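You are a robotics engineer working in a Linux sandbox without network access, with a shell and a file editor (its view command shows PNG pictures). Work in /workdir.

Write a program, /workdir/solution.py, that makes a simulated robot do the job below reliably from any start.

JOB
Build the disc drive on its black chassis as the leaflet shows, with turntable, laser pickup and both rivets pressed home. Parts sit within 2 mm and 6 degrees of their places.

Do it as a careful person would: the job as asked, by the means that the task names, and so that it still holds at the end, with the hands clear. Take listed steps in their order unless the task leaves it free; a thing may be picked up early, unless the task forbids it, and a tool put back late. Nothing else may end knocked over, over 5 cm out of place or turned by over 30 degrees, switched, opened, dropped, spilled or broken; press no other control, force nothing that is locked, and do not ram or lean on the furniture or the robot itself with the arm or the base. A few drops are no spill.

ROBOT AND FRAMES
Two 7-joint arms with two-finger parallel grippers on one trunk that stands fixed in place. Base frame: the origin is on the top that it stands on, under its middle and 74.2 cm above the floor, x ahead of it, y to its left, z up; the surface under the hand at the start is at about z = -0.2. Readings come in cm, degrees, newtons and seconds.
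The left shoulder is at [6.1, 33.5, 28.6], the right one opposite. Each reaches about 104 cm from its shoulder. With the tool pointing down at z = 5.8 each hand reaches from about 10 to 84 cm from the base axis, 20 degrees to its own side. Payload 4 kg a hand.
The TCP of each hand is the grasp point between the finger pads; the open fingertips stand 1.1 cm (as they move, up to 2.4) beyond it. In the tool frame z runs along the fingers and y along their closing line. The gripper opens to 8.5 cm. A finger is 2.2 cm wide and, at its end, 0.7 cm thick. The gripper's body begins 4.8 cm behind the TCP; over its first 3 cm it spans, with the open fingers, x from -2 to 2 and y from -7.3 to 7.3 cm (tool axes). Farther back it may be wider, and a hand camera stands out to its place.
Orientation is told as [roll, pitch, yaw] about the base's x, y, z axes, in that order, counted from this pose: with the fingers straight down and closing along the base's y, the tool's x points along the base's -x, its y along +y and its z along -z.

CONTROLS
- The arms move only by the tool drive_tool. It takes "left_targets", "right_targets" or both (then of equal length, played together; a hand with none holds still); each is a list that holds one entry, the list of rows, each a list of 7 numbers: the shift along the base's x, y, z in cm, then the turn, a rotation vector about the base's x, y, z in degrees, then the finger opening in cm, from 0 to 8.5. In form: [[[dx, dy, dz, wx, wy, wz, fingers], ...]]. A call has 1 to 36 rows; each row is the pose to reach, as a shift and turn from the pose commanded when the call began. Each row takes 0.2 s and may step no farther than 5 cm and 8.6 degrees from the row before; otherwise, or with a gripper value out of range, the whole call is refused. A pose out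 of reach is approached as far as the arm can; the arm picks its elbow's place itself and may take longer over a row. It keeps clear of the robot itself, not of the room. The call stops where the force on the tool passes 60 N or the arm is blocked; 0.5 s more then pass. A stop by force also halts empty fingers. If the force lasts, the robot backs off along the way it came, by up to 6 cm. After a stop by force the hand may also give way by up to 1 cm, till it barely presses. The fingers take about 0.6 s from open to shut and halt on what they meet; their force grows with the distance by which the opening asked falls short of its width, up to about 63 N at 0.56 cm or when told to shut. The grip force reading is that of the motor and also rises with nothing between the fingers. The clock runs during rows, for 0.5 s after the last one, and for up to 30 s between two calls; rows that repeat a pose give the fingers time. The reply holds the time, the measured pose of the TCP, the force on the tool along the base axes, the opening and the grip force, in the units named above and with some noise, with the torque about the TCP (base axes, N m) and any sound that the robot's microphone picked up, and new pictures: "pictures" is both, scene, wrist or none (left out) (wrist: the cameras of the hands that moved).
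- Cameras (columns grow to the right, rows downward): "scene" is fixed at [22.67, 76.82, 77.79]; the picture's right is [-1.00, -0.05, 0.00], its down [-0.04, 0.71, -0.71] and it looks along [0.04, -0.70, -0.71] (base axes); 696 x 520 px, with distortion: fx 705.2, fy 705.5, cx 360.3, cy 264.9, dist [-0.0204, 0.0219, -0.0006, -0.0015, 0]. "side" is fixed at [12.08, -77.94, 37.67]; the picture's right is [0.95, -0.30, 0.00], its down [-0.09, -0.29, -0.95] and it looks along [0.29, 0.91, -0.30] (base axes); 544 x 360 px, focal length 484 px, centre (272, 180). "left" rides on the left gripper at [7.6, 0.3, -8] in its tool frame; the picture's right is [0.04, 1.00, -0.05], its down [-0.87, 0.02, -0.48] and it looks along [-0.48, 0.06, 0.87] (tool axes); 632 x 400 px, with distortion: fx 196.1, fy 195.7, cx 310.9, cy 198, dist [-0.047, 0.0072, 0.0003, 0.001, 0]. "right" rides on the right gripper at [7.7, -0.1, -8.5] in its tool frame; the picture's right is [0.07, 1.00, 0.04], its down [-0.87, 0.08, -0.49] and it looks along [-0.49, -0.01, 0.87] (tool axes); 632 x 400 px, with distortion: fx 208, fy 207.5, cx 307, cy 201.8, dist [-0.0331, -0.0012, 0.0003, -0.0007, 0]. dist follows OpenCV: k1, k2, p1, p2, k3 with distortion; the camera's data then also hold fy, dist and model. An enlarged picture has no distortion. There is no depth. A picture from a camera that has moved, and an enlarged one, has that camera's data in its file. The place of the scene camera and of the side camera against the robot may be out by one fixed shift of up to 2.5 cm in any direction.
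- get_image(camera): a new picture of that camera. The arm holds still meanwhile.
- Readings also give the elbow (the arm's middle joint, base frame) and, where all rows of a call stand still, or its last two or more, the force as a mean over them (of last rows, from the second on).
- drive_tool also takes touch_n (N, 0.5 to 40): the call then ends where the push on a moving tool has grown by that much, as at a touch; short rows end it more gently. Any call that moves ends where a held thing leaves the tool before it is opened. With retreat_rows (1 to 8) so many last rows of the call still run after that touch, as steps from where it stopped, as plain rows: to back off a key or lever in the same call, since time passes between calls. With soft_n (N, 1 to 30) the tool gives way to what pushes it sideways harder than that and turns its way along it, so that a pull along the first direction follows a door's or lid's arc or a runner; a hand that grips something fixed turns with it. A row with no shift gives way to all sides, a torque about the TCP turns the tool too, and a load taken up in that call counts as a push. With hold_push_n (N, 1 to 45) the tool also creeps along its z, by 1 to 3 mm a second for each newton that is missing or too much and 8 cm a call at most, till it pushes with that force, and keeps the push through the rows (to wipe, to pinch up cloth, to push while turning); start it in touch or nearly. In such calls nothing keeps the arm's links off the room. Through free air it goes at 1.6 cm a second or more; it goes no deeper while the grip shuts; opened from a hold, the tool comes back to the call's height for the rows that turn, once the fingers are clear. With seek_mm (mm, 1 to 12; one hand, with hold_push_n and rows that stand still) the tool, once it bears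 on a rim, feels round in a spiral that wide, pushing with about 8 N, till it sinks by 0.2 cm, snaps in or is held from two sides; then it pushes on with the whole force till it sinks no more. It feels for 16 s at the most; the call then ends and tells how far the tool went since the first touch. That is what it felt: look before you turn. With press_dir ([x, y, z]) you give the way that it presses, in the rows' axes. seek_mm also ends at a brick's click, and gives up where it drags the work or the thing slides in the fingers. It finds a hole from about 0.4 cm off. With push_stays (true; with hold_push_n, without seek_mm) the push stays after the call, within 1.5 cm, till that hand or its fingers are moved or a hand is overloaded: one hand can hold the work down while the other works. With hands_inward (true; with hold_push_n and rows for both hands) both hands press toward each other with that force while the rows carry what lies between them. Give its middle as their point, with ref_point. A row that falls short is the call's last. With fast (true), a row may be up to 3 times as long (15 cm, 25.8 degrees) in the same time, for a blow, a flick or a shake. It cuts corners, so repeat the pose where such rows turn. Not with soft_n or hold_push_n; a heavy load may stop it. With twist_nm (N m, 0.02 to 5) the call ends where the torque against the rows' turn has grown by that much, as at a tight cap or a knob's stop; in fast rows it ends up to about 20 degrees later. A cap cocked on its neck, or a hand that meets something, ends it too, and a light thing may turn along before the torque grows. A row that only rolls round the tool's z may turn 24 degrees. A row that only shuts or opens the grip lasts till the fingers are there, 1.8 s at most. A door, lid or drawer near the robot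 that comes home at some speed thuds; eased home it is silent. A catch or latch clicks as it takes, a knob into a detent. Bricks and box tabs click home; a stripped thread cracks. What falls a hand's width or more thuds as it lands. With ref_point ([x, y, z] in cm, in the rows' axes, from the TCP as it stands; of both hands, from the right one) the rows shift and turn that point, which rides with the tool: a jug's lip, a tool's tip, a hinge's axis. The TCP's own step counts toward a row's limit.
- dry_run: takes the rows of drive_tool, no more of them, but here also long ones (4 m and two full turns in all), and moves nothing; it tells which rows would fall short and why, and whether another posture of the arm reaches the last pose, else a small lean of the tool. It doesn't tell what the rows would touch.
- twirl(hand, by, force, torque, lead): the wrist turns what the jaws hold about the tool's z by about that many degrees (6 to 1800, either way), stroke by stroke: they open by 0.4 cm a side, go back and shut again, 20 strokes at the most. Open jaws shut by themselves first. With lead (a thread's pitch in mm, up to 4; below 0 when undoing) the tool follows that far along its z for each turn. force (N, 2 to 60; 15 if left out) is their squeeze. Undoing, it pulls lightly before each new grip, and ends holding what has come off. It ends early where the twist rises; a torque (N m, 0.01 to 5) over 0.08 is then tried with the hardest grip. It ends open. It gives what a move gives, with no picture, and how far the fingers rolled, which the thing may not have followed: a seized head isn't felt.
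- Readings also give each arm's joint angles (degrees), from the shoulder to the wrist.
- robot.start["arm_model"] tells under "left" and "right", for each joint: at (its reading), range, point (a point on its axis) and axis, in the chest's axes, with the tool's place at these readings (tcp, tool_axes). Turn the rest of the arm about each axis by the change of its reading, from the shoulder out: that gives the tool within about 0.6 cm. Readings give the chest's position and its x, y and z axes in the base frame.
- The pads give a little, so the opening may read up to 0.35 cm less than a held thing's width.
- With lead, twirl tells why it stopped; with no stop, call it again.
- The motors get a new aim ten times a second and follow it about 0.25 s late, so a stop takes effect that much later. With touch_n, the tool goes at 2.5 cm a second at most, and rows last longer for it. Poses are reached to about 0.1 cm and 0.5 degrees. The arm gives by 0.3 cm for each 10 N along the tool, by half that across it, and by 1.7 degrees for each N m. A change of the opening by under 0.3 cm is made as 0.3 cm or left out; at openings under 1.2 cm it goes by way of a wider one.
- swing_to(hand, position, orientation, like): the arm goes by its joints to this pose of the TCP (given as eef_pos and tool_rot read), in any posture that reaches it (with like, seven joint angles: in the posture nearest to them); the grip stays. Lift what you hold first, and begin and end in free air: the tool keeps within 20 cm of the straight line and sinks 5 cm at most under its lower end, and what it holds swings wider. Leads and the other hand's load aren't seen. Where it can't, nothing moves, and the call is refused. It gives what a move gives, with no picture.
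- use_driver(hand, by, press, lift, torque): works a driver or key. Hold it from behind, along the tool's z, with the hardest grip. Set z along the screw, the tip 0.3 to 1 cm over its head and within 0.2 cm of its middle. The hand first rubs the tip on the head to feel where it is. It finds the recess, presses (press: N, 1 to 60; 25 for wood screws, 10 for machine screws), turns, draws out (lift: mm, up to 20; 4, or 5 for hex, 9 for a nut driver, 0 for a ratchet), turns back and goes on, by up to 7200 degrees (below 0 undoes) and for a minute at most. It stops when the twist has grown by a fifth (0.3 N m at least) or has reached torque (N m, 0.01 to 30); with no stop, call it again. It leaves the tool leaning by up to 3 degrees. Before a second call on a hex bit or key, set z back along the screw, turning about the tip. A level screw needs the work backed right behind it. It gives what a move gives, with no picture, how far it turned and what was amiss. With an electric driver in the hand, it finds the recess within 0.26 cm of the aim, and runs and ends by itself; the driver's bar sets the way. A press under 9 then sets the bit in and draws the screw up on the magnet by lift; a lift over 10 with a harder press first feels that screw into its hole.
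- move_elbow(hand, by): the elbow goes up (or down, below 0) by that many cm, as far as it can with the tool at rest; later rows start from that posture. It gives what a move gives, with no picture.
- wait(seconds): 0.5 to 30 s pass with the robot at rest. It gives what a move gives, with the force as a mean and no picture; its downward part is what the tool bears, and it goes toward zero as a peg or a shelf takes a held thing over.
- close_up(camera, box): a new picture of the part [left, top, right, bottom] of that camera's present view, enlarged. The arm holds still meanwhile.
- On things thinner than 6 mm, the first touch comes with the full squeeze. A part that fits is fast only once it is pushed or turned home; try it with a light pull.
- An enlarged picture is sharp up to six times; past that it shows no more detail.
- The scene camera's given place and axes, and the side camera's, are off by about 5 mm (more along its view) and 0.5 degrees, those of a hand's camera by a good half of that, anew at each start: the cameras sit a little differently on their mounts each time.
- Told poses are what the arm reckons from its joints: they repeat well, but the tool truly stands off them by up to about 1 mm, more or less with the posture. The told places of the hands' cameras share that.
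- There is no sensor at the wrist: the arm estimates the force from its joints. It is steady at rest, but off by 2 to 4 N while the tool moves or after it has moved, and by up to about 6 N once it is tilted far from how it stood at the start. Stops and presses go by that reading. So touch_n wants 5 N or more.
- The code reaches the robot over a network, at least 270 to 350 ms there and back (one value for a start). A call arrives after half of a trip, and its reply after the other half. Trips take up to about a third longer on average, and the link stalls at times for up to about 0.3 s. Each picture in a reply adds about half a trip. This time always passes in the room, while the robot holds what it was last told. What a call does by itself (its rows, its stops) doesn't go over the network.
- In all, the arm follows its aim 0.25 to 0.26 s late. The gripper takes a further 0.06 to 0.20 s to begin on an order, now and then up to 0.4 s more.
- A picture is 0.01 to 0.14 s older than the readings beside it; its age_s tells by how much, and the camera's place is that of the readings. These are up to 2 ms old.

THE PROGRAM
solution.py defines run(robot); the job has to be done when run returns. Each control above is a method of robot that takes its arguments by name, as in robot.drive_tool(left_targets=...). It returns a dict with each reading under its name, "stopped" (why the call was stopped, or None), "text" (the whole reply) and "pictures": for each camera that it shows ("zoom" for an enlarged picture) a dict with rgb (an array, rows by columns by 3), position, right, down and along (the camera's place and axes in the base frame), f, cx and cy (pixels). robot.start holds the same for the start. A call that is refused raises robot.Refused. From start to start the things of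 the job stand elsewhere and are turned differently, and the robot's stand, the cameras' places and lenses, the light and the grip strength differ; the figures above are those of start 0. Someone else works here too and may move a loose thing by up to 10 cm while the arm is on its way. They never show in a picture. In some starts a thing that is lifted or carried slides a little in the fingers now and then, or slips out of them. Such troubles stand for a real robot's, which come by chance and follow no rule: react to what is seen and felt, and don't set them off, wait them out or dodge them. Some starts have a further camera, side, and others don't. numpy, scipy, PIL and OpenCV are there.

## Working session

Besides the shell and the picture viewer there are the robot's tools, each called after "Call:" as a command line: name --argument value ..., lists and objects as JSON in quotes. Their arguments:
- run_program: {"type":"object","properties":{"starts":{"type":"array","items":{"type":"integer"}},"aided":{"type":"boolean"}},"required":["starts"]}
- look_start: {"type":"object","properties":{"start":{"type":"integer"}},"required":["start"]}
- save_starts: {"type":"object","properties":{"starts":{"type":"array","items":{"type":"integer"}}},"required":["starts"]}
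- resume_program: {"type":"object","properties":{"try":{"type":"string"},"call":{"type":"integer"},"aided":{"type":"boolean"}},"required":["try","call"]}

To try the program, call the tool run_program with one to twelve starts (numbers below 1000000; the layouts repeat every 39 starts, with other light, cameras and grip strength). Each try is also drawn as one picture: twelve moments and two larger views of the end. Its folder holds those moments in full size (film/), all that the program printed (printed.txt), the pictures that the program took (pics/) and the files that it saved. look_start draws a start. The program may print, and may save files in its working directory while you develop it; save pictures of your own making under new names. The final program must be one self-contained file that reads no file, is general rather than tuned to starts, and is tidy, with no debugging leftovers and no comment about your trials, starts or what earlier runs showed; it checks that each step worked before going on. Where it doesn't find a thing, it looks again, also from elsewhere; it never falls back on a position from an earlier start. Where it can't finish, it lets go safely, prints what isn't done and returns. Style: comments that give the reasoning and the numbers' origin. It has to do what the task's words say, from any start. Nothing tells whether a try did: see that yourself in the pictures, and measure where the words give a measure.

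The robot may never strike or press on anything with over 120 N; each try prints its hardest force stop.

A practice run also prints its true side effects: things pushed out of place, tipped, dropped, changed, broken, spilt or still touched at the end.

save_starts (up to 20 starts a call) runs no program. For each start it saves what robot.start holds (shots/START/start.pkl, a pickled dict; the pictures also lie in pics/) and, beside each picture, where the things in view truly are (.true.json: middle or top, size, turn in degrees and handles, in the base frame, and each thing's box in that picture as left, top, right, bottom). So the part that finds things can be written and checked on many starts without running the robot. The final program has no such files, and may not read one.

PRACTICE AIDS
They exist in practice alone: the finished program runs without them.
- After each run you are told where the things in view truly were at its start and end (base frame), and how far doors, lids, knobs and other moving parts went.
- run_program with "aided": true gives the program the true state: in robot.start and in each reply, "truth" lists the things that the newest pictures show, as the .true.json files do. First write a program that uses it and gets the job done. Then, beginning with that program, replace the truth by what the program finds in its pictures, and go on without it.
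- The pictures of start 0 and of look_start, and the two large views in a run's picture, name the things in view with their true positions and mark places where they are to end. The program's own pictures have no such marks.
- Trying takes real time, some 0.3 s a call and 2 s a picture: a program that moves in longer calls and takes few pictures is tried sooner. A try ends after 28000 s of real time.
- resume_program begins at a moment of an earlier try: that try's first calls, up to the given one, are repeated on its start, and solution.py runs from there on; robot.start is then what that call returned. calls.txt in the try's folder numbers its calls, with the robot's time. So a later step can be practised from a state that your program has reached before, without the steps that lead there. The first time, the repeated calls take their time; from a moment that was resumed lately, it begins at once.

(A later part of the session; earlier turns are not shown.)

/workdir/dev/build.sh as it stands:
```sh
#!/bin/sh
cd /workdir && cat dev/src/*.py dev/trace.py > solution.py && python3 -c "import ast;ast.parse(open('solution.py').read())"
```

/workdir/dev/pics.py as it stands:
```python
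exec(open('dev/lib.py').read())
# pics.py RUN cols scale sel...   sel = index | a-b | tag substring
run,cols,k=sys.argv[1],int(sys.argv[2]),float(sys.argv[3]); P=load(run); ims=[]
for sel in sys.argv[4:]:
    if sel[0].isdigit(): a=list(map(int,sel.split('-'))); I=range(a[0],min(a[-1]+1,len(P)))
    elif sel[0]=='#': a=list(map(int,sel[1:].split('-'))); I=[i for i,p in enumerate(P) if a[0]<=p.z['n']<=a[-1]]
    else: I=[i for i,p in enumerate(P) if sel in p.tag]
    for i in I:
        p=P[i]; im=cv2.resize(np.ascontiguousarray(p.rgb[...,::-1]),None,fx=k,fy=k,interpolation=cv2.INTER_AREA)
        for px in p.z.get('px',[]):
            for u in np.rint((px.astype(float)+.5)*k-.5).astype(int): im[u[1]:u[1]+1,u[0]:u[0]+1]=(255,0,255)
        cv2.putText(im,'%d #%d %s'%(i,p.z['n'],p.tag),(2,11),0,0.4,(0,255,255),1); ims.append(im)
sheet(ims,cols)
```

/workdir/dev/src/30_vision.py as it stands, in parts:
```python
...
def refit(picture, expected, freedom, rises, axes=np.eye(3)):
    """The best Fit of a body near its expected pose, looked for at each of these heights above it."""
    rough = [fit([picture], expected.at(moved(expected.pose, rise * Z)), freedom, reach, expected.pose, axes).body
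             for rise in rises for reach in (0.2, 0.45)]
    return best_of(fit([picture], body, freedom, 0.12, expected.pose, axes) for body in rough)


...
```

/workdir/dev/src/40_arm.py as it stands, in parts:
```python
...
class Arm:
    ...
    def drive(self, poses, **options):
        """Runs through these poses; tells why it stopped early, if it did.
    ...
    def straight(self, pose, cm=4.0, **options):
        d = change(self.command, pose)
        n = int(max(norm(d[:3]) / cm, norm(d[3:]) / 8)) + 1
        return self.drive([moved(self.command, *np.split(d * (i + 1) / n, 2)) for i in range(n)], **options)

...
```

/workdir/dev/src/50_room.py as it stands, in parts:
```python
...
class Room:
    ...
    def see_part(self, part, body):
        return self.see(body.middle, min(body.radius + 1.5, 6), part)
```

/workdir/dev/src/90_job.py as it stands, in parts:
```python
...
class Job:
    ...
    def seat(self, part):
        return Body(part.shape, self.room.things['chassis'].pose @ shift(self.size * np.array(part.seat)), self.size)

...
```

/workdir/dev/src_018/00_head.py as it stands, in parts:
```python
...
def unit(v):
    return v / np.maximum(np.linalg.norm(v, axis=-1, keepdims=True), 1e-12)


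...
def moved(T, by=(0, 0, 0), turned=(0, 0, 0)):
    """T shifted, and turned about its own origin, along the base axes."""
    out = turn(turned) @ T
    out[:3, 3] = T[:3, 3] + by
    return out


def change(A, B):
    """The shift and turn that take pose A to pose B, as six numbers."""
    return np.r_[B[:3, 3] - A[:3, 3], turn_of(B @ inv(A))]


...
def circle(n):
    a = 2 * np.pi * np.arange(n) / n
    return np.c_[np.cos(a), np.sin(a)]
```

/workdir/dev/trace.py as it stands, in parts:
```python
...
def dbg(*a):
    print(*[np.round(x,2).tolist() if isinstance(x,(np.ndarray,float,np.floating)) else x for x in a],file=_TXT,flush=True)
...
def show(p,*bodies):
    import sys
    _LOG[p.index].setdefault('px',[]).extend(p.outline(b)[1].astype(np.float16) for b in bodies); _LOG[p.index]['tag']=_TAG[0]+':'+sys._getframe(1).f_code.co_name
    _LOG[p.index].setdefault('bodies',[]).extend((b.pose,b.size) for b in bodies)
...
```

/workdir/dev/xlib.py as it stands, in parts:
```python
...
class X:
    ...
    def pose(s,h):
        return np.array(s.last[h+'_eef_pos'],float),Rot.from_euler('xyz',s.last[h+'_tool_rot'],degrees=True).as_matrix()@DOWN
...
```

Call:
resume_program --try "019_start122" --call 394

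```text
start 122: the program ran to its end; ended at 736 s after 40 calls; force stops 0; side effects: none; picture: runs/024_start122/film.png
truly, at the start (base frame, cm): rubber damper middle [21.3, 16.1, 0.9], turned 12.0 degrees; rubber damper middle [29.1, 20.2, 0.9], turned -173.0 degrees; rubber damper middle [25.5, 15.2, 0.9], turned 67.0 degrees; rubber damper middle [32.2, 25.8, 0.0], turned -141.0 degrees; motor frame middle [35.0, -24.7, 1.1], turned -108.0 degrees; large gear middle [44.1, 21.4, 1.1], turned -73.0 degrees; double gear middle [41.0, 16.9, 1.4], turned 175.0 degrees; belt pulley middle [17.3, -5.9, 1.3], turned 85.0 degrees; clamp bridge middle [20.0, -20.5, 0.7], turned 176.0 degrees; disc clamper middle [41.2, 8.9, 1.2], turned -106.0 degrees; laser pickup middle [25.2, -27.6, 0.9], turned 178.0 degrees; disc turntable middle [28.8, -33.8, 0.0], turned 150.0 degrees; push rivet middle [29.9, 12.8, 0.8], turned 174.0 degrees; push rivet middle [12.9, -16.4, 0.4], turned 73.0 degrees; drive chassis middle [30.5, -3.1, 3.1], turned -94.0 degrees; disc drive leaflet middle [55.5, -9.3, 12.2], turned -93.0 degrees
truly, at the end (base frame, cm): rubber damper middle [31.9, -10.3, 2.0], turned -140.0 degrees; motor frame middle [30.3, -5.8, 3.5], turned -94.0 degrees; large gear middle [27.7, 3.0, 2.3], turned -66.0 degrees; double gear middle [30.7, 4.0, 2.5], turned 176.0 degrees; belt pulley middle [33.1, 2.6, 3.2], turned 87.0 degrees; clamp bridge middle [30.5, -3.1, 5.9], turned -94.0 degrees; laser pickup middle [30.2, -7.3, 4.2], turned -94.0 degrees; push rivet middle [35.4, -3.4, 6.7], turned -97.0 degrees; push rivet middle [12.9, -16.4, 0.4], turned 73.0 degrees; drive chassis middle [30.5, -3.1, 3.1], turned -94.0 degrees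; teal job board middle [29.5, -3.0, 0.6], turned -94.0 degrees; disc drive leaflet middle [55.5, -9.3, 12.2], turned -93.0 degrees; polishing cloth middle [22.7, 51.5, 0.8], its own corners [[19.9, 63.3, -0.6], [23.5, 54.7, -0.6], [34.9, 40.8, -0.6], [15.0, 47.4, -0.6]], 35% lying open
```

```bash
cd /workdir && dev/span 024_start122 0 100 220; python dev/crop.py 4 5 1.0 024_start122:1,10,22,34,36,38 2>&1 | tail -2; cat dev/crop.py
```

```text
lay_out [30.44 -3.22 0.24] -94.12 0.95 [0.3 0.46 0.22 0.04 -0.37 0.05] [1 1.05 1.03]
== rivet x 0
start 0.5 [0.01 0.06 0.67 7.49 2.8 0.03]
  #4 r 3  [34.62 -1.62 7.94] [0.2 78.6 113.2] F [-4.4 2 7.7] w 1.22 22  
  #5 r 3  [34.62 -1.62 7.94] [0.2 78.6 113.2] F [-4.4 2 7.7] w 1.22 22  
up 0.5 [-0.12 -0.16 0.68 0.04 5.46 0]
  #7 r 3  [34.61 -1.63 7.94] [-0.3 78.5 112.8] F [-2.2 2.4 5] w 1.22 22.2  
up 0.5 [-0.02 -0.13 0.55 5.85 3.72 0.03]
  #9 r 3  [34.62 -1.63 7.94] [0.5 78.4 113.5] F [-3.8 2.2 3.2] w 1.22 21.8  
up 0.51 [-0.15 -0.19 0.69 0.06 5.81 0]
  #11 r 3  [34.57 -1.64 8.05] [0.3 78.3 113.4] F [-2.6 2.3 2.5] w 1.22 21.6  
up 0.52 [-0.01 -0.07 0.69 5.9 3.12 -0.02]
  #13 r 3  [34.57 -1.64 8.05] [0.6 78.3 113.6] F [-3.5 2.4 2.9] w 1.22 21.7  
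down 0.58 [0.02 -0.12 0.71 3.09 1.62 0]
  #15 r 3  [34.57 -1.64 8.04] [0.5 78.4 113.5] F [-3.9 2.2 5] w 1.22 21.7  
down 0.6 [0.02 -0.12 0.72 2.91 1.61 -0.01]
  #17 r 3  [34.57 -1.62 7.99] [0.3 78.5 113.3] F [-4.2 1.7 6.4] w 1.22 21.8  
down 0.54 [-0.03 -0.01 0.65 7.18 3.45 0.05]
  #19 r 3  [34.58 -1.61 7.94] [0.2 78.6 113.1] F [-4.2 1.8 8] w 1.22 21.5  
down 0.53 [-0.03 -0.01 0.6 7.26 3 -0.01]
  #21 r 3  [34.58 -1.64 7.93] [0.2 78.6 113.1] F [-4.5 1.8 8.7] w 1.22 21.6  
down 0.53 [-0.05 -0.24 0.44 4.63 4.76 0.07]
  #23 r 3  [34.58 -1.58 7.87] [-0.1 78.7 112.9] F [-4.6 1.9 9.7] w 1.22 21.4  
down 0.53 [-0.13 -0.08 0.6 3.85 4.49 0.01]
  #25 r 3  [34.58 -1.57 7.87] [-0.1 78.7 112.9] F [-4.5 1.8 9.7] w 1.22 21.2  
up 0.55 [0.03 -0.1 0.51 2.16 1.93 -0.02]
  #27 r 3  [34.58 -1.58 7.87] [0.3 78.6 113.3] F [-4.2 1.6 6.9] w 1.22 21.6  
up 0.51 [-0.14 -0.09 0.61 3.32 4.76 -0.01]
  #29 r 3  [34.58 -1.58 7.88] [0.5 78.5 113.5] F [-3.9 1.8 4.9] w 1.22 21.9  
up 0.51 [0 0.04 0.59 8.09 3.22 -0.01]
  #31 r 3  [34.58 -1.58 7.9] [0.6 78.4 113.6] F [-3.7 1.9 3.2] w 1.22 21.9  
up 0.55 [0 -0.05 0.64 3.17 2.18 -0.01]
  #33 r 3  [34.62 -1.59 7.98] [0.7 78.3 113.7] F [-3.9 1.7 2.2] w 1.22 21.8  
up 0.51 [0 0.02 0.66 6.13 3.26 0.08]
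  #35 r 3  [34.61 -1.59 8.02] [0.8 78.3 113.8] F [-4 1.1 1.6] w 1.22 21.5  
up 0.51 [-0.08 -0.26 0.59 0.15 5.21 -0.07]
  #37 r 1  [34.61 -1.59 8.01] [0.9 78.3 113.9] F [-3.7 1.2 -0.6] w 2.24 0  
open 0.6 [0.08 -0.06 0.8 0.9 -1 0.01]
  #39 r 3  [34.58 -1.68 11.55] [0.8 78.3 113.8] F [-2.1 0.9 -1.2] w 2.24 0.2  
lifted 0.57 [0.07 -0.05 0.78 0.83 -1.55 0]
                                                 ~~~^^^^^^^^^^^^^
ValueError: invalid literal for int() with base 10: '1.0'
exec(open('dev/lib.py').read())
# crop.py cols scale margin RUN:call[,call] ...  crops round the shown outline, raw beside drawn
cols,k,m=int(sys.argv[1]),float(sys.argv[2]),int(sys.argv[3]); ims=[]
for a in sys.argv[4:]:
    run,calls=a.split(':'); P=load(run)
    for c in calls.split(','):
        for p in [p for p in P if p.z['n']==int(c)]:
            im=cv2.resize(np.ascontiguousarray((255*(p.rgb[...,::-1]/255)**0.7).astype(np.uint8)),None,fx=k,fy=k,interpolation=cv2.INTER_CUBIC)
            px=[np.rint((q.astype(float)+.5)*k-.5).astype(int) for q in p.z.get('px',[]) if len(q)]
            for q in px:
                for u in q: im[u[1]:u[1]+1,u[0]:u[0]+1]=(0,255,0)
            if px:
                q=np.concatenate(px); lo=np.maximum(q.min(0)-m,0); hi=q.max(0)+m; im=im[lo[1]:hi[1],lo[0]:hi[0]].copy()
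            cv2.putText(im,run[-2:]+' #'+c,(2,11),0,0.4,(0,255,255),1); ims.append(im)
sheet(ims,cols)
```

```bash
cd /workdir && python dev/crop.py 4 4 60 024_start122:3,10,22,24,34,36,38,40
```

```text
(no output)
```

View /workdir/view/m.png

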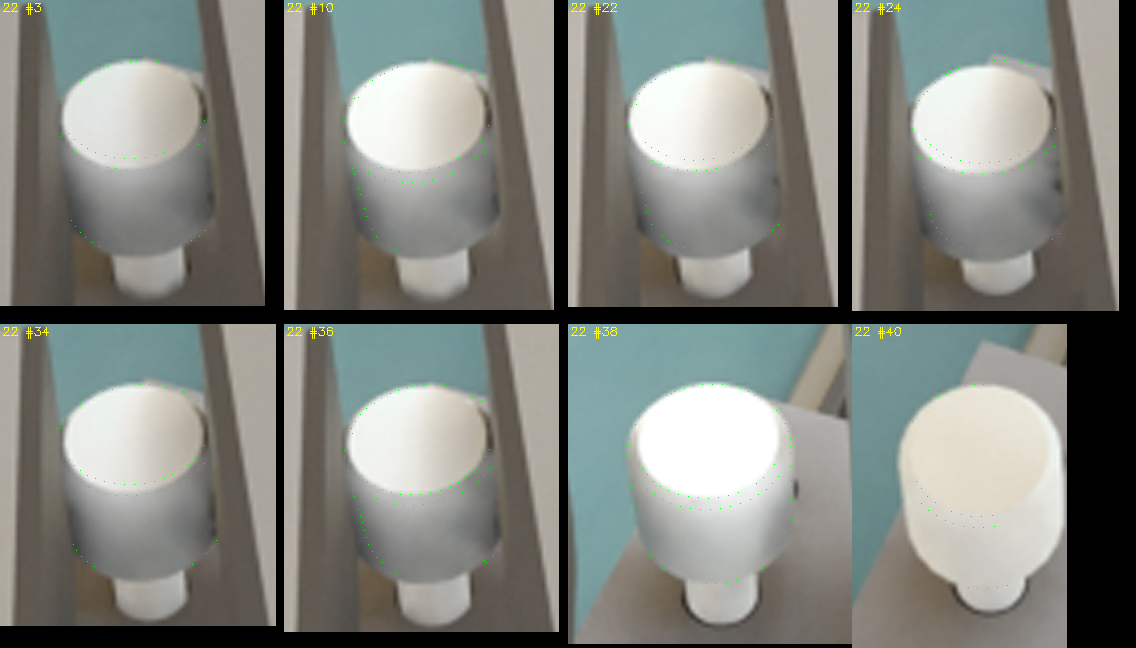

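```bash
cd /workdir; dev/span 019_start136 505 520 170; dev/span 019_start124 421 436 170
```

```text
  #505 l 1  [31.36 -11.97 8.65] [1.3 66.2 43.4] F [1.5 3.2 -0.4] w 2.19 0.2  
  #506 l 3  [31.28 -11.94 12.09] [1.4 66.2 43.4] F [3.7 1.9 -3.3] w 2.24 0.2  
behold 0.62 0.76 16.15 [0 0 0.68 1.17 1.85 0]
  #508 l 1  [31.31 -11.95 12.08] [1.8 65.7 43.8] F [3.5 3.6 -3.6] w 0 64.7  
  #509 l 9  [29.69 -13.49 11.38] [-0.1 0 44] F [1.8 1.5 -1.6] w 0 64.6  
  #510 l 1  [29.73 -13.44 11.35] [0 0 44] F [1.9 1.6 -1.6] w 0 65.1  
  #511 l 13 {'touch_n': 7} [29.75 -13.47 10.67] [0 0 44] F [0.9 2.4 1.1] w 0 65.1 TOUCH 
touched [0.04 0.01 1 0.04 -0.03 -0.07]
  #512 l 4 {'hold_push_n': 12 } [29.72 -13.44 10.65] [-0.5 0.1 44] F [1.3 -0.2 12.5] w 0 78.6  
  #513 l 4 {'hold_push_n': 22 } [29.72 -13.43 10.63] [-0.8 0.2 44] F [0.2 1.4 22.7] w 0 78.2  
  #514 l 4 {'hold_push_n': 32 } [29.71 -13.42 10.62] [-1.2 0.3 44] F [-0.3 2.1 34] w 0 78.9  
  #515 l 4 {'hold_push_n': 39 } [29.72 -13.41 10.6] [-1.5 0.4 44] F [-1 4.7 42.8] w 0 78.8  
  #516 l 4 {'hold_push_n': 45 } [29.71 -13.4 10.59] [-1.8 0.4 44] F [-1.4 5 49] w 0 78.6  
pressed [0 0.08 0.92 -1.53 -0.99 -0.06] 45
  #517 l 3  [29.74 -13.42 10.65] [-0.3 0 44] F [0.2 1.2 5.8] w 0 78  
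  #518 l 3  [29.66 -13.31 13.34] [0 0 44] F [1.9 2.3 -0.2] w 0 64.6  
behold 0.1 0.07 -57.53 [0 0 0.07 0.79 2.36 0]
  #520 l 9  [33.96 -10.66 14.44] [-21.8 0 0.1] F [1.4 2.2 -0.6] w 8.52 0  
behold 0.04 0.05 -41.96 [0 0 -0.63 -4.07 3.78 0]
  #421 r 1  [32.23 0.93 9.56] [-0.6 68.5 -46.8] F [3.5 3.9 4] w 1.37 22  
  #422 r 1  [32.23 0.92 9.55] [-0.7 68.6 -46.9] F [2.3 3.3 -0.9] w 2.38 0  
  #423 r 3  [32.2 0.93 12.81] [-0.6 68.5 -46.8] F [3.4 2.5 -1.4] w 2.38 0.1  
behold 0.56 0.74 16.96 [0 0 0.91 0.55 0.71 0]
  #425 r 1  [32.2 0.93 12.77] [-0.8 68.1 -47] F [3.6 2.2 -1] w 0 62.8  
  #426 r 9  [30.69 2.5 12.29] [-0.2 -0.2 -50.5] F [1.9 0.3 -1] w 0 63.1  
  #427 r 1  [30.63 2.55 12.2] [-0.3 -0.1 -50.4] F [1.4 0.5 -1] w 0 62.5  
  #428 r 14 {'touch_n': 7} [30.62 2.56 11.72] [-0.3 -0.1 -50.4] F [0.5 1.1 -0.2] w 0 67.8 TOUCH 
touched [-0.04 0.02 1.19 -0.28 0.07 0.28]
  #429 r 4 {'hold_push_n': 12 } [30.62 2.53 11.69] [0.1 0 -50.4] F [0 0.2 12.3] w 0 69.1  
  #430 r 4 {'hold_push_n': 22 } [30.6 2.53 11.68] [0.5 0 -50.5] F [-0.2 -1.3 24] w 0 68.8  
  #431 r 4 {'hold_push_n': 32 } [30.62 2.53 11.64] [0.7 0.1 -50.4] F [-1.6 -1.7 33.6] w 0 68.6  
  #432 r 4 {'hold_push_n': 39 } [30.62 2.53 11.64] [0.9 0.1 -50.5] F [-1.6 -2.4 41.4] w 0 68.4  
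  #433 r 4 {'hold_push_n': 45 } [30.62 2.52 11.63] [1.2 0.2 -50.5] F [-2.8 -2.3 48.9] w 0 68.8  
pressed [-0.04 -0.02 1.1 0.9 -0.9 0.18] 45
  #434 r 3  [30.73 2.6 11.95] [-0.3 -0.1 -50.4] F [0.8 0.8 -0.2] w 0 63.3  
  #435 r 3  [30.72 2.6 15.02] [-0.2 -0.1 -50.4] F [0.8 1.1 -1] w 0 62.9  
behold 0.22 0.2 -42.43 [0 0 1.84 -8.9 -7.76 -0.04]
```

```bash
cd /workdir && dev/lg 019_start124 | grep -a -A4 '^touched' | tail -5 | cut -c1-200; cat > dev/x_jam.py <<'E'
def experiment(job,part):
    arm=job.room.arm; dbg('== rivet x 0'); arm.opening=0
    def look(tag):
        goal=job.seat(part); picture=job.room.see_part(part,goal)
        found=refit(picture,goal,(0.1,0.1,0.5,5,5,1),np.arange(0,1.3,0.3)); show(picture,found.body); dbg(tag,found.match,change(goal.pose,found.body.pose))
    look('start')
    way=-unit(Z + 0.3 * unit((arm.pose[:3, 3] - arm.shoulder) * (1, 1, 0)))
    arm.straight(moved(arm.pose,-1.9*Z),0.15,touch_n=7); look('touch')
    for f in 12,22:
        arm.drive([arm.command]*4,hold_push_n=f,press_dir=way.tolist()); look('press')
    for r in 0.1,0.2,0.35:
        if arm.snaps: break
        arm.drive([moved(arm.command,(*(r*c),0)) for c in circle(10)]+[arm.command]*2,hold_push_n=18,press_dir=way.tolist()); look('wiggle')
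    arm.straight(moved(arm.command,-1.6*way),0.15); look('off')
E
python dev/resume.py dev/x_jam.py 019_start124:427 019_start136:510
```

```text
touched [0.07 0.04 0.6 0 0.21 -0.09]
  #467 767/1050s r drive 4 {'hold_push_n': 12 'press_dir': [-0.16341359357845445 -0.23635736665740975 -0.9578262852211513]} [30.64 2.64 10.77] [-0.1 0.4 -80.9] F [0.9 0.1 12.9] w 0 68.4 q [66 31 16 10
  #468 768/1055s r drive 4 {'hold_push_n': 22 'press_dir': [-0.16341359357845445 -0.23635736665740975 -0.9578262852211513]} [30.61 2.65 10.28] [0.3 0.8 -80.9] F [2.2 2.4 22] w 0 69.1 q [65 31 15 107 -
pressed [-0.05 -0.02 0.04 0.88 -0.26 -0.09] 22
  #469 769/1059s r drive 2  [30.61 2.6 10.7] [-0.3 0 -80.9] F [1.7 2 -0.8] w 0 62.5 q [66 31 15 106 -12 44 55]  
```

Call:
resume_program --try "019_start124" --call 427

```text
start 124: the program ran to its end; ended at 725 s after 17 calls; force stops 0; side effects: none; picture: runs/025_start124/film.png
truly, at the start (base frame, cm): rubber damper middle [31.9, 32.7, 1.6], turned -25.0 degrees; rubber damper middle [25.5, -4.1, 1.6], turned 94.0 degrees; rubber damper middle [20.4, 5.3, 1.6], turned 175.0 degrees; rubber damper middle [46.2, 26.2, 1.6], turned 122.0 degrees; motor frame middle [41.4, -17.5, 1.8], turned 149.0 degrees; large gear middle [44.6, 31.4, 1.9], turned -93.0 degrees; double gear middle [48.4, 18.1, 2.1], turned 14.0 degrees; belt pulley middle [38.4, 27.0, 2.0], turned -158.0 degrees; clamp bridge middle [22.6, -18.1, 1.4], turned -90.0 degrees; disc clamper middle [25.1, -25.6, 1.9], turned -35.0 degrees; laser pickup middle [33.9, -12.2, 1.6], turned 92.0 degrees; disc turntable middle [18.5, -26.1, 1.5], turned 124.0 degrees; push rivet middle [33.6, 18.5, 1.5], turned -26.0 degrees; push rivet middle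 [26.6, 9.1, 1.5], turned -84.0 degrees; disc drive leaflet middle [63.2, 1.0, 14.2], turned -95.0 degrees; drive chassis middle [36.2, 2.3, 4.0], turned -96.0 degrees
truly, at the end (base frame, cm): rubber damper middle [38.4, 3.9, 2.9], turned -66.0 degrees; rubber damper middle [34.2, 4.3, 2.9], turned 104.0 degrees; rubber damper middle [33.3, -5.3, 2.9], turned 178.0 degrees; rubber damper middle [37.5, -5.7, 2.9], turned 120.0 degrees; motor frame middle [35.9, -0.7, 4.5], turned -95.0 degrees; large gear middle [33.3, 9.1, 3.1], turned -89.0 degrees; double gear middle [36.6, 10.0, 3.4], turned 38.0 degrees; belt pulley middle [39.2, 8.5, 4.2], turned 174.0 degrees; clamp bridge middle [36.2, 2.3, 7.1], turned -96.0 degrees; disc clamper middle [36.2, 2.3, 7.3], turned -39.0 degrees; laser pickup middle [35.7, -2.4, 5.3], turned -95.0 degrees; disc turntable middle [36.1, 2.2, 5.3], turned 110.0 degrees; push rivet middle [41.6, 1.7, 6.8], turned 109.0 degrees; push rivet middle [28.0, 7.2, 2.1], turned -91.0 degrees; drive chassis middle [36.2, 2.3, 4.0], turned -96.0 degrees; teal job board middle [35.1, 2.4, 1.3], turned -96.0 degrees
```

```bash
cd /workdir && dev/span 025_start124 0 100 220; python dev/crop.py 4 4 70 025_start124:3,5,7,9,11,13,15,17
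```

```text
lay_out [36.11 1.99 0.98] -95.68 1.05 [0.47 -0.38 -0.47 0.31 0.24 0.13] [1.04 1 1.05]
== rivet x 0
start 0.78 [0.09 -0.04 1.32 0.13 0.39 0]
  #4 r 13 {'touch_n': 7} [30.62 2.58 11.69] [-0.3 -0.2 -50.4] F [1 0.9 0.6] w 0 68.6 TOUCH 
touch 0.45 [0.09 -0.07 1.4 -9.57 -7.55 0.17]
  #6 r 4 {'hold_push_n': 12 } [30.62 2.55 11.67] [0.1 0 -50.4] F [0.4 0.7 13.1] w 0 68.4  
press 0.4 [0.03 -0.04 0.64 1.43 1.79 0]
  #8 r 4 {'hold_push_n': 22 } [30.61 2.55 11.66] [0.4 0 -50.4] F [-0.4 -1.2 22.9] w 0 68.9  
press 0.91 [0.08 -0.04 1.3 0.15 0.75 0]
  #10 r 12 {'hold_push_n': 18 } [30.62 2.55 11.66] [0.4 0 -50.4] F [0.7 -0.1 20.5] w 0 68.8  
wiggle 0 [0.09 -0.03 1.26 5.07 2.99 0.02]
  #12 r 12 {'hold_push_n': 18 } [30.62 2.56 11.66] [0.3 0 -50.4] F [0.7 -0.9 19.3] w 0 69.2  
wiggle 0.73 [0.09 -0.04 1.27 -0.69 0.01 0]
  #14 r 12 {'hold_push_n': 18 } [30.64 2.55 11.66] [0.4 0 -50.4] F [0.3 0.5 19.8] w 0 68.7  
wiggle 0.39 [0.03 -0.02 0.65 1.57 2.84 -0.05]
  #16 r 11  [30.68 2.67 12.19] [-0.2 -0.1 -50.4] F [1.7 0.7 -1.3] w 0 62.3  
off 0.12 [0.06 -0.02 0.84 1.68 4.42 -0.06]
```

View /workdir/view/m.png

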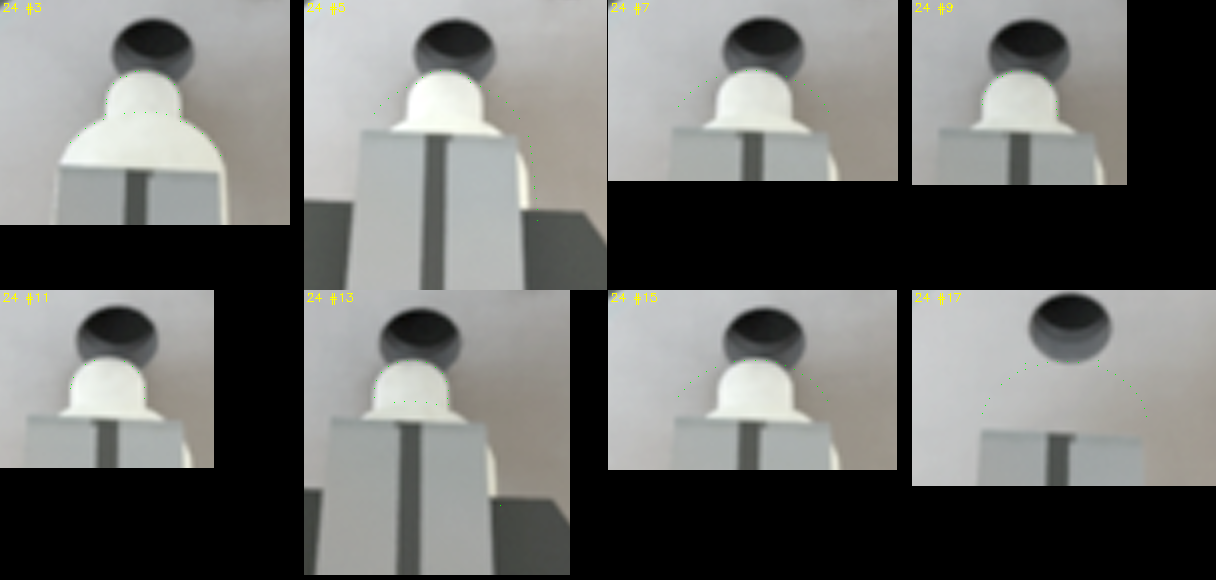

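```bash
cd /workdir; dev/span 019_start124 405 424 170; dev/lg 019_start124 | grep -a '^chassis\|^lay_out' | cut -c1-70 | tail -12; python dev/pics.py 019_start124 2 1.0 '#409-424'
```

```text
  #405 r 3  [32.76 -16.23 6.18] [0.3 -21.2 -119.1] F [-0.1 0.6 -0.3] w 1.37 22  
  #406 r 17  [32.54 -0.66 12.82] [-16 57 -62.7] F [2.5 1.4 0.7] w 1.37 22.2  
  #407 r move_ 1 {'by': 14.147648766247741} [32.56 -0.69 12.82] [-16 57 -62.8] F [1.6 2.9 0.1] w 1.37 21.7  
  #408 r 5  [32.07 1.26 10.63] [-0.4 66 -46.3] F [1.6 2.4 1.3] w 1.37 22.6  
in hand 0.57 0.64 23.58 [-0.01 0 0 -0.02 -0.02 0]
in hand 0.59 0.58 24.4 [0 0 0.05 0 -0.01 0]
in hand 0.66 0.67 34.59 [-0.03 0.03 -0.13 -1.15 -1.04 0]
chassis 0.41 -14.39 [-0.06 -0.06 0.15 0.04 0.01 -0.07]
  #411 r 1  [32.07 1.11 10.04] [-0.5 65.9 -46.4] F [1.3 3.1 0] w 1.37 22.2  
  #412 r 1  [32.09 1.11 10.06] [-0.2 66.4 -46.1] F [2 3.4 0.9] w 1.37 21.8  
  #413 r 7 {'touch_n': 14} [32.09 1.14 9.62] [0 66.9 -45.8] F [2.5 0.2 12.6] w 1.37 22.6  
down [-0.05 0.05 1.21 0.62 0.32 0.14] entry 1.37 lift 0.69
  #414 r 2  [32.11 1.06 10.22] [-0.8 65.4 -47] F [0.5 2.5 -1.3] w 1.37 22.3  
in hand 0.6 0.66 28.44 [0 0 0 -0.01 -0.01 0]
in hand 0.6 0.59 26.35 [0 0 0.03 0 -0.01 0]
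in hand 0.69 0.74 39.15 [-0.01 0.01 -0.13 -1.33 -1.34 0]
chassis 0.39 -15.17 [-0.01 -0.05 0.05 0.01 0.02 0.16]
  #417 r 1  [32.26 0.92 10.19] [-1.1 68 -47.3] F [1.6 2.2 -0.9] w 1.37 22  
  #418 r 1  [32.21 1 10.18] [-1.1 68 -47.3] F [2 2.1 -1.1] w 1.37 22  
  #419 r 1  [32.23 0.92 10.17] [-1 68.5 -47.2] F [2.2 3.1 -1.8] w 1.37 22.2  
  #420 r 7 {'touch_n': 14} [32.25 0.94 9.55] [-0.9 68.6 -46.9] F [2 2.1 6] w 1.37 22.1  
down [0.05 0 1.03 0.3 0.38 0.16] entry 1.37 lift 0.69
load [-0.2 -1 7.8]
  #421 r 1  [32.23 0.93 9.56] [-0.6 68.5 -46.8] F [3.5 3.9 4] w 1.37 22  
  #422 r 1  [32.23 0.92 9.55] [-0.7 68.6 -46.9] F [2.3 3.3 -0.9] w 2.38 0  
  #423 r 3  [32.2 0.93 12.81] [-0.6 68.5 -46.8] F [3.4 2.5 -1.4] w 2.38 0.1  
behold 0.56 0.74 16.96 [0 0 0.91 0.55 0.71 0]
chassis 0.71 235.12 [-0.03 0.02 0.03 -0.02 0.05 -0.05]
chassis 0.76 279.64 [0.01 0.01 -0.04 -0.02 0.04 -0.02]
chassis 0.67 358.11 [0.01 -0.01 -0.01 -0.02 0 0.05]
chassis 0.73 381.92 [-0.08 -0.06 0 -0.01 -0.04 -0.01]
chassis 0.72 417.1 [0.09 0.03 0.01 -0.06 0.01 -0.01]
chassis 0.72 492.63 [-0.03 0.02 -0.01 0.09 -0.01 -0.06]
chassis 0.71 478.47 [-0.03 0.01 -0.04 -0.05 -0.12 0.1]
chassis 0.53 59.44 [0.07 -0.24 0 0.01 -0.01 -0.2]
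chassis 0.53 58.54 [0 -0.01 0.01 0.01 -0.01 0.01]
chassis 0.41 -14.39 [-0.06 -0.06 0.15 0.04 0.01 -0.07]
chassis 0.39 -15.17 [-0.01 -0.05 0.05 0.01 0.02 0.16]
chassis 0.61 504.77 [0 0.12 -0.29 -0.06 -0.01 -0.13]
```

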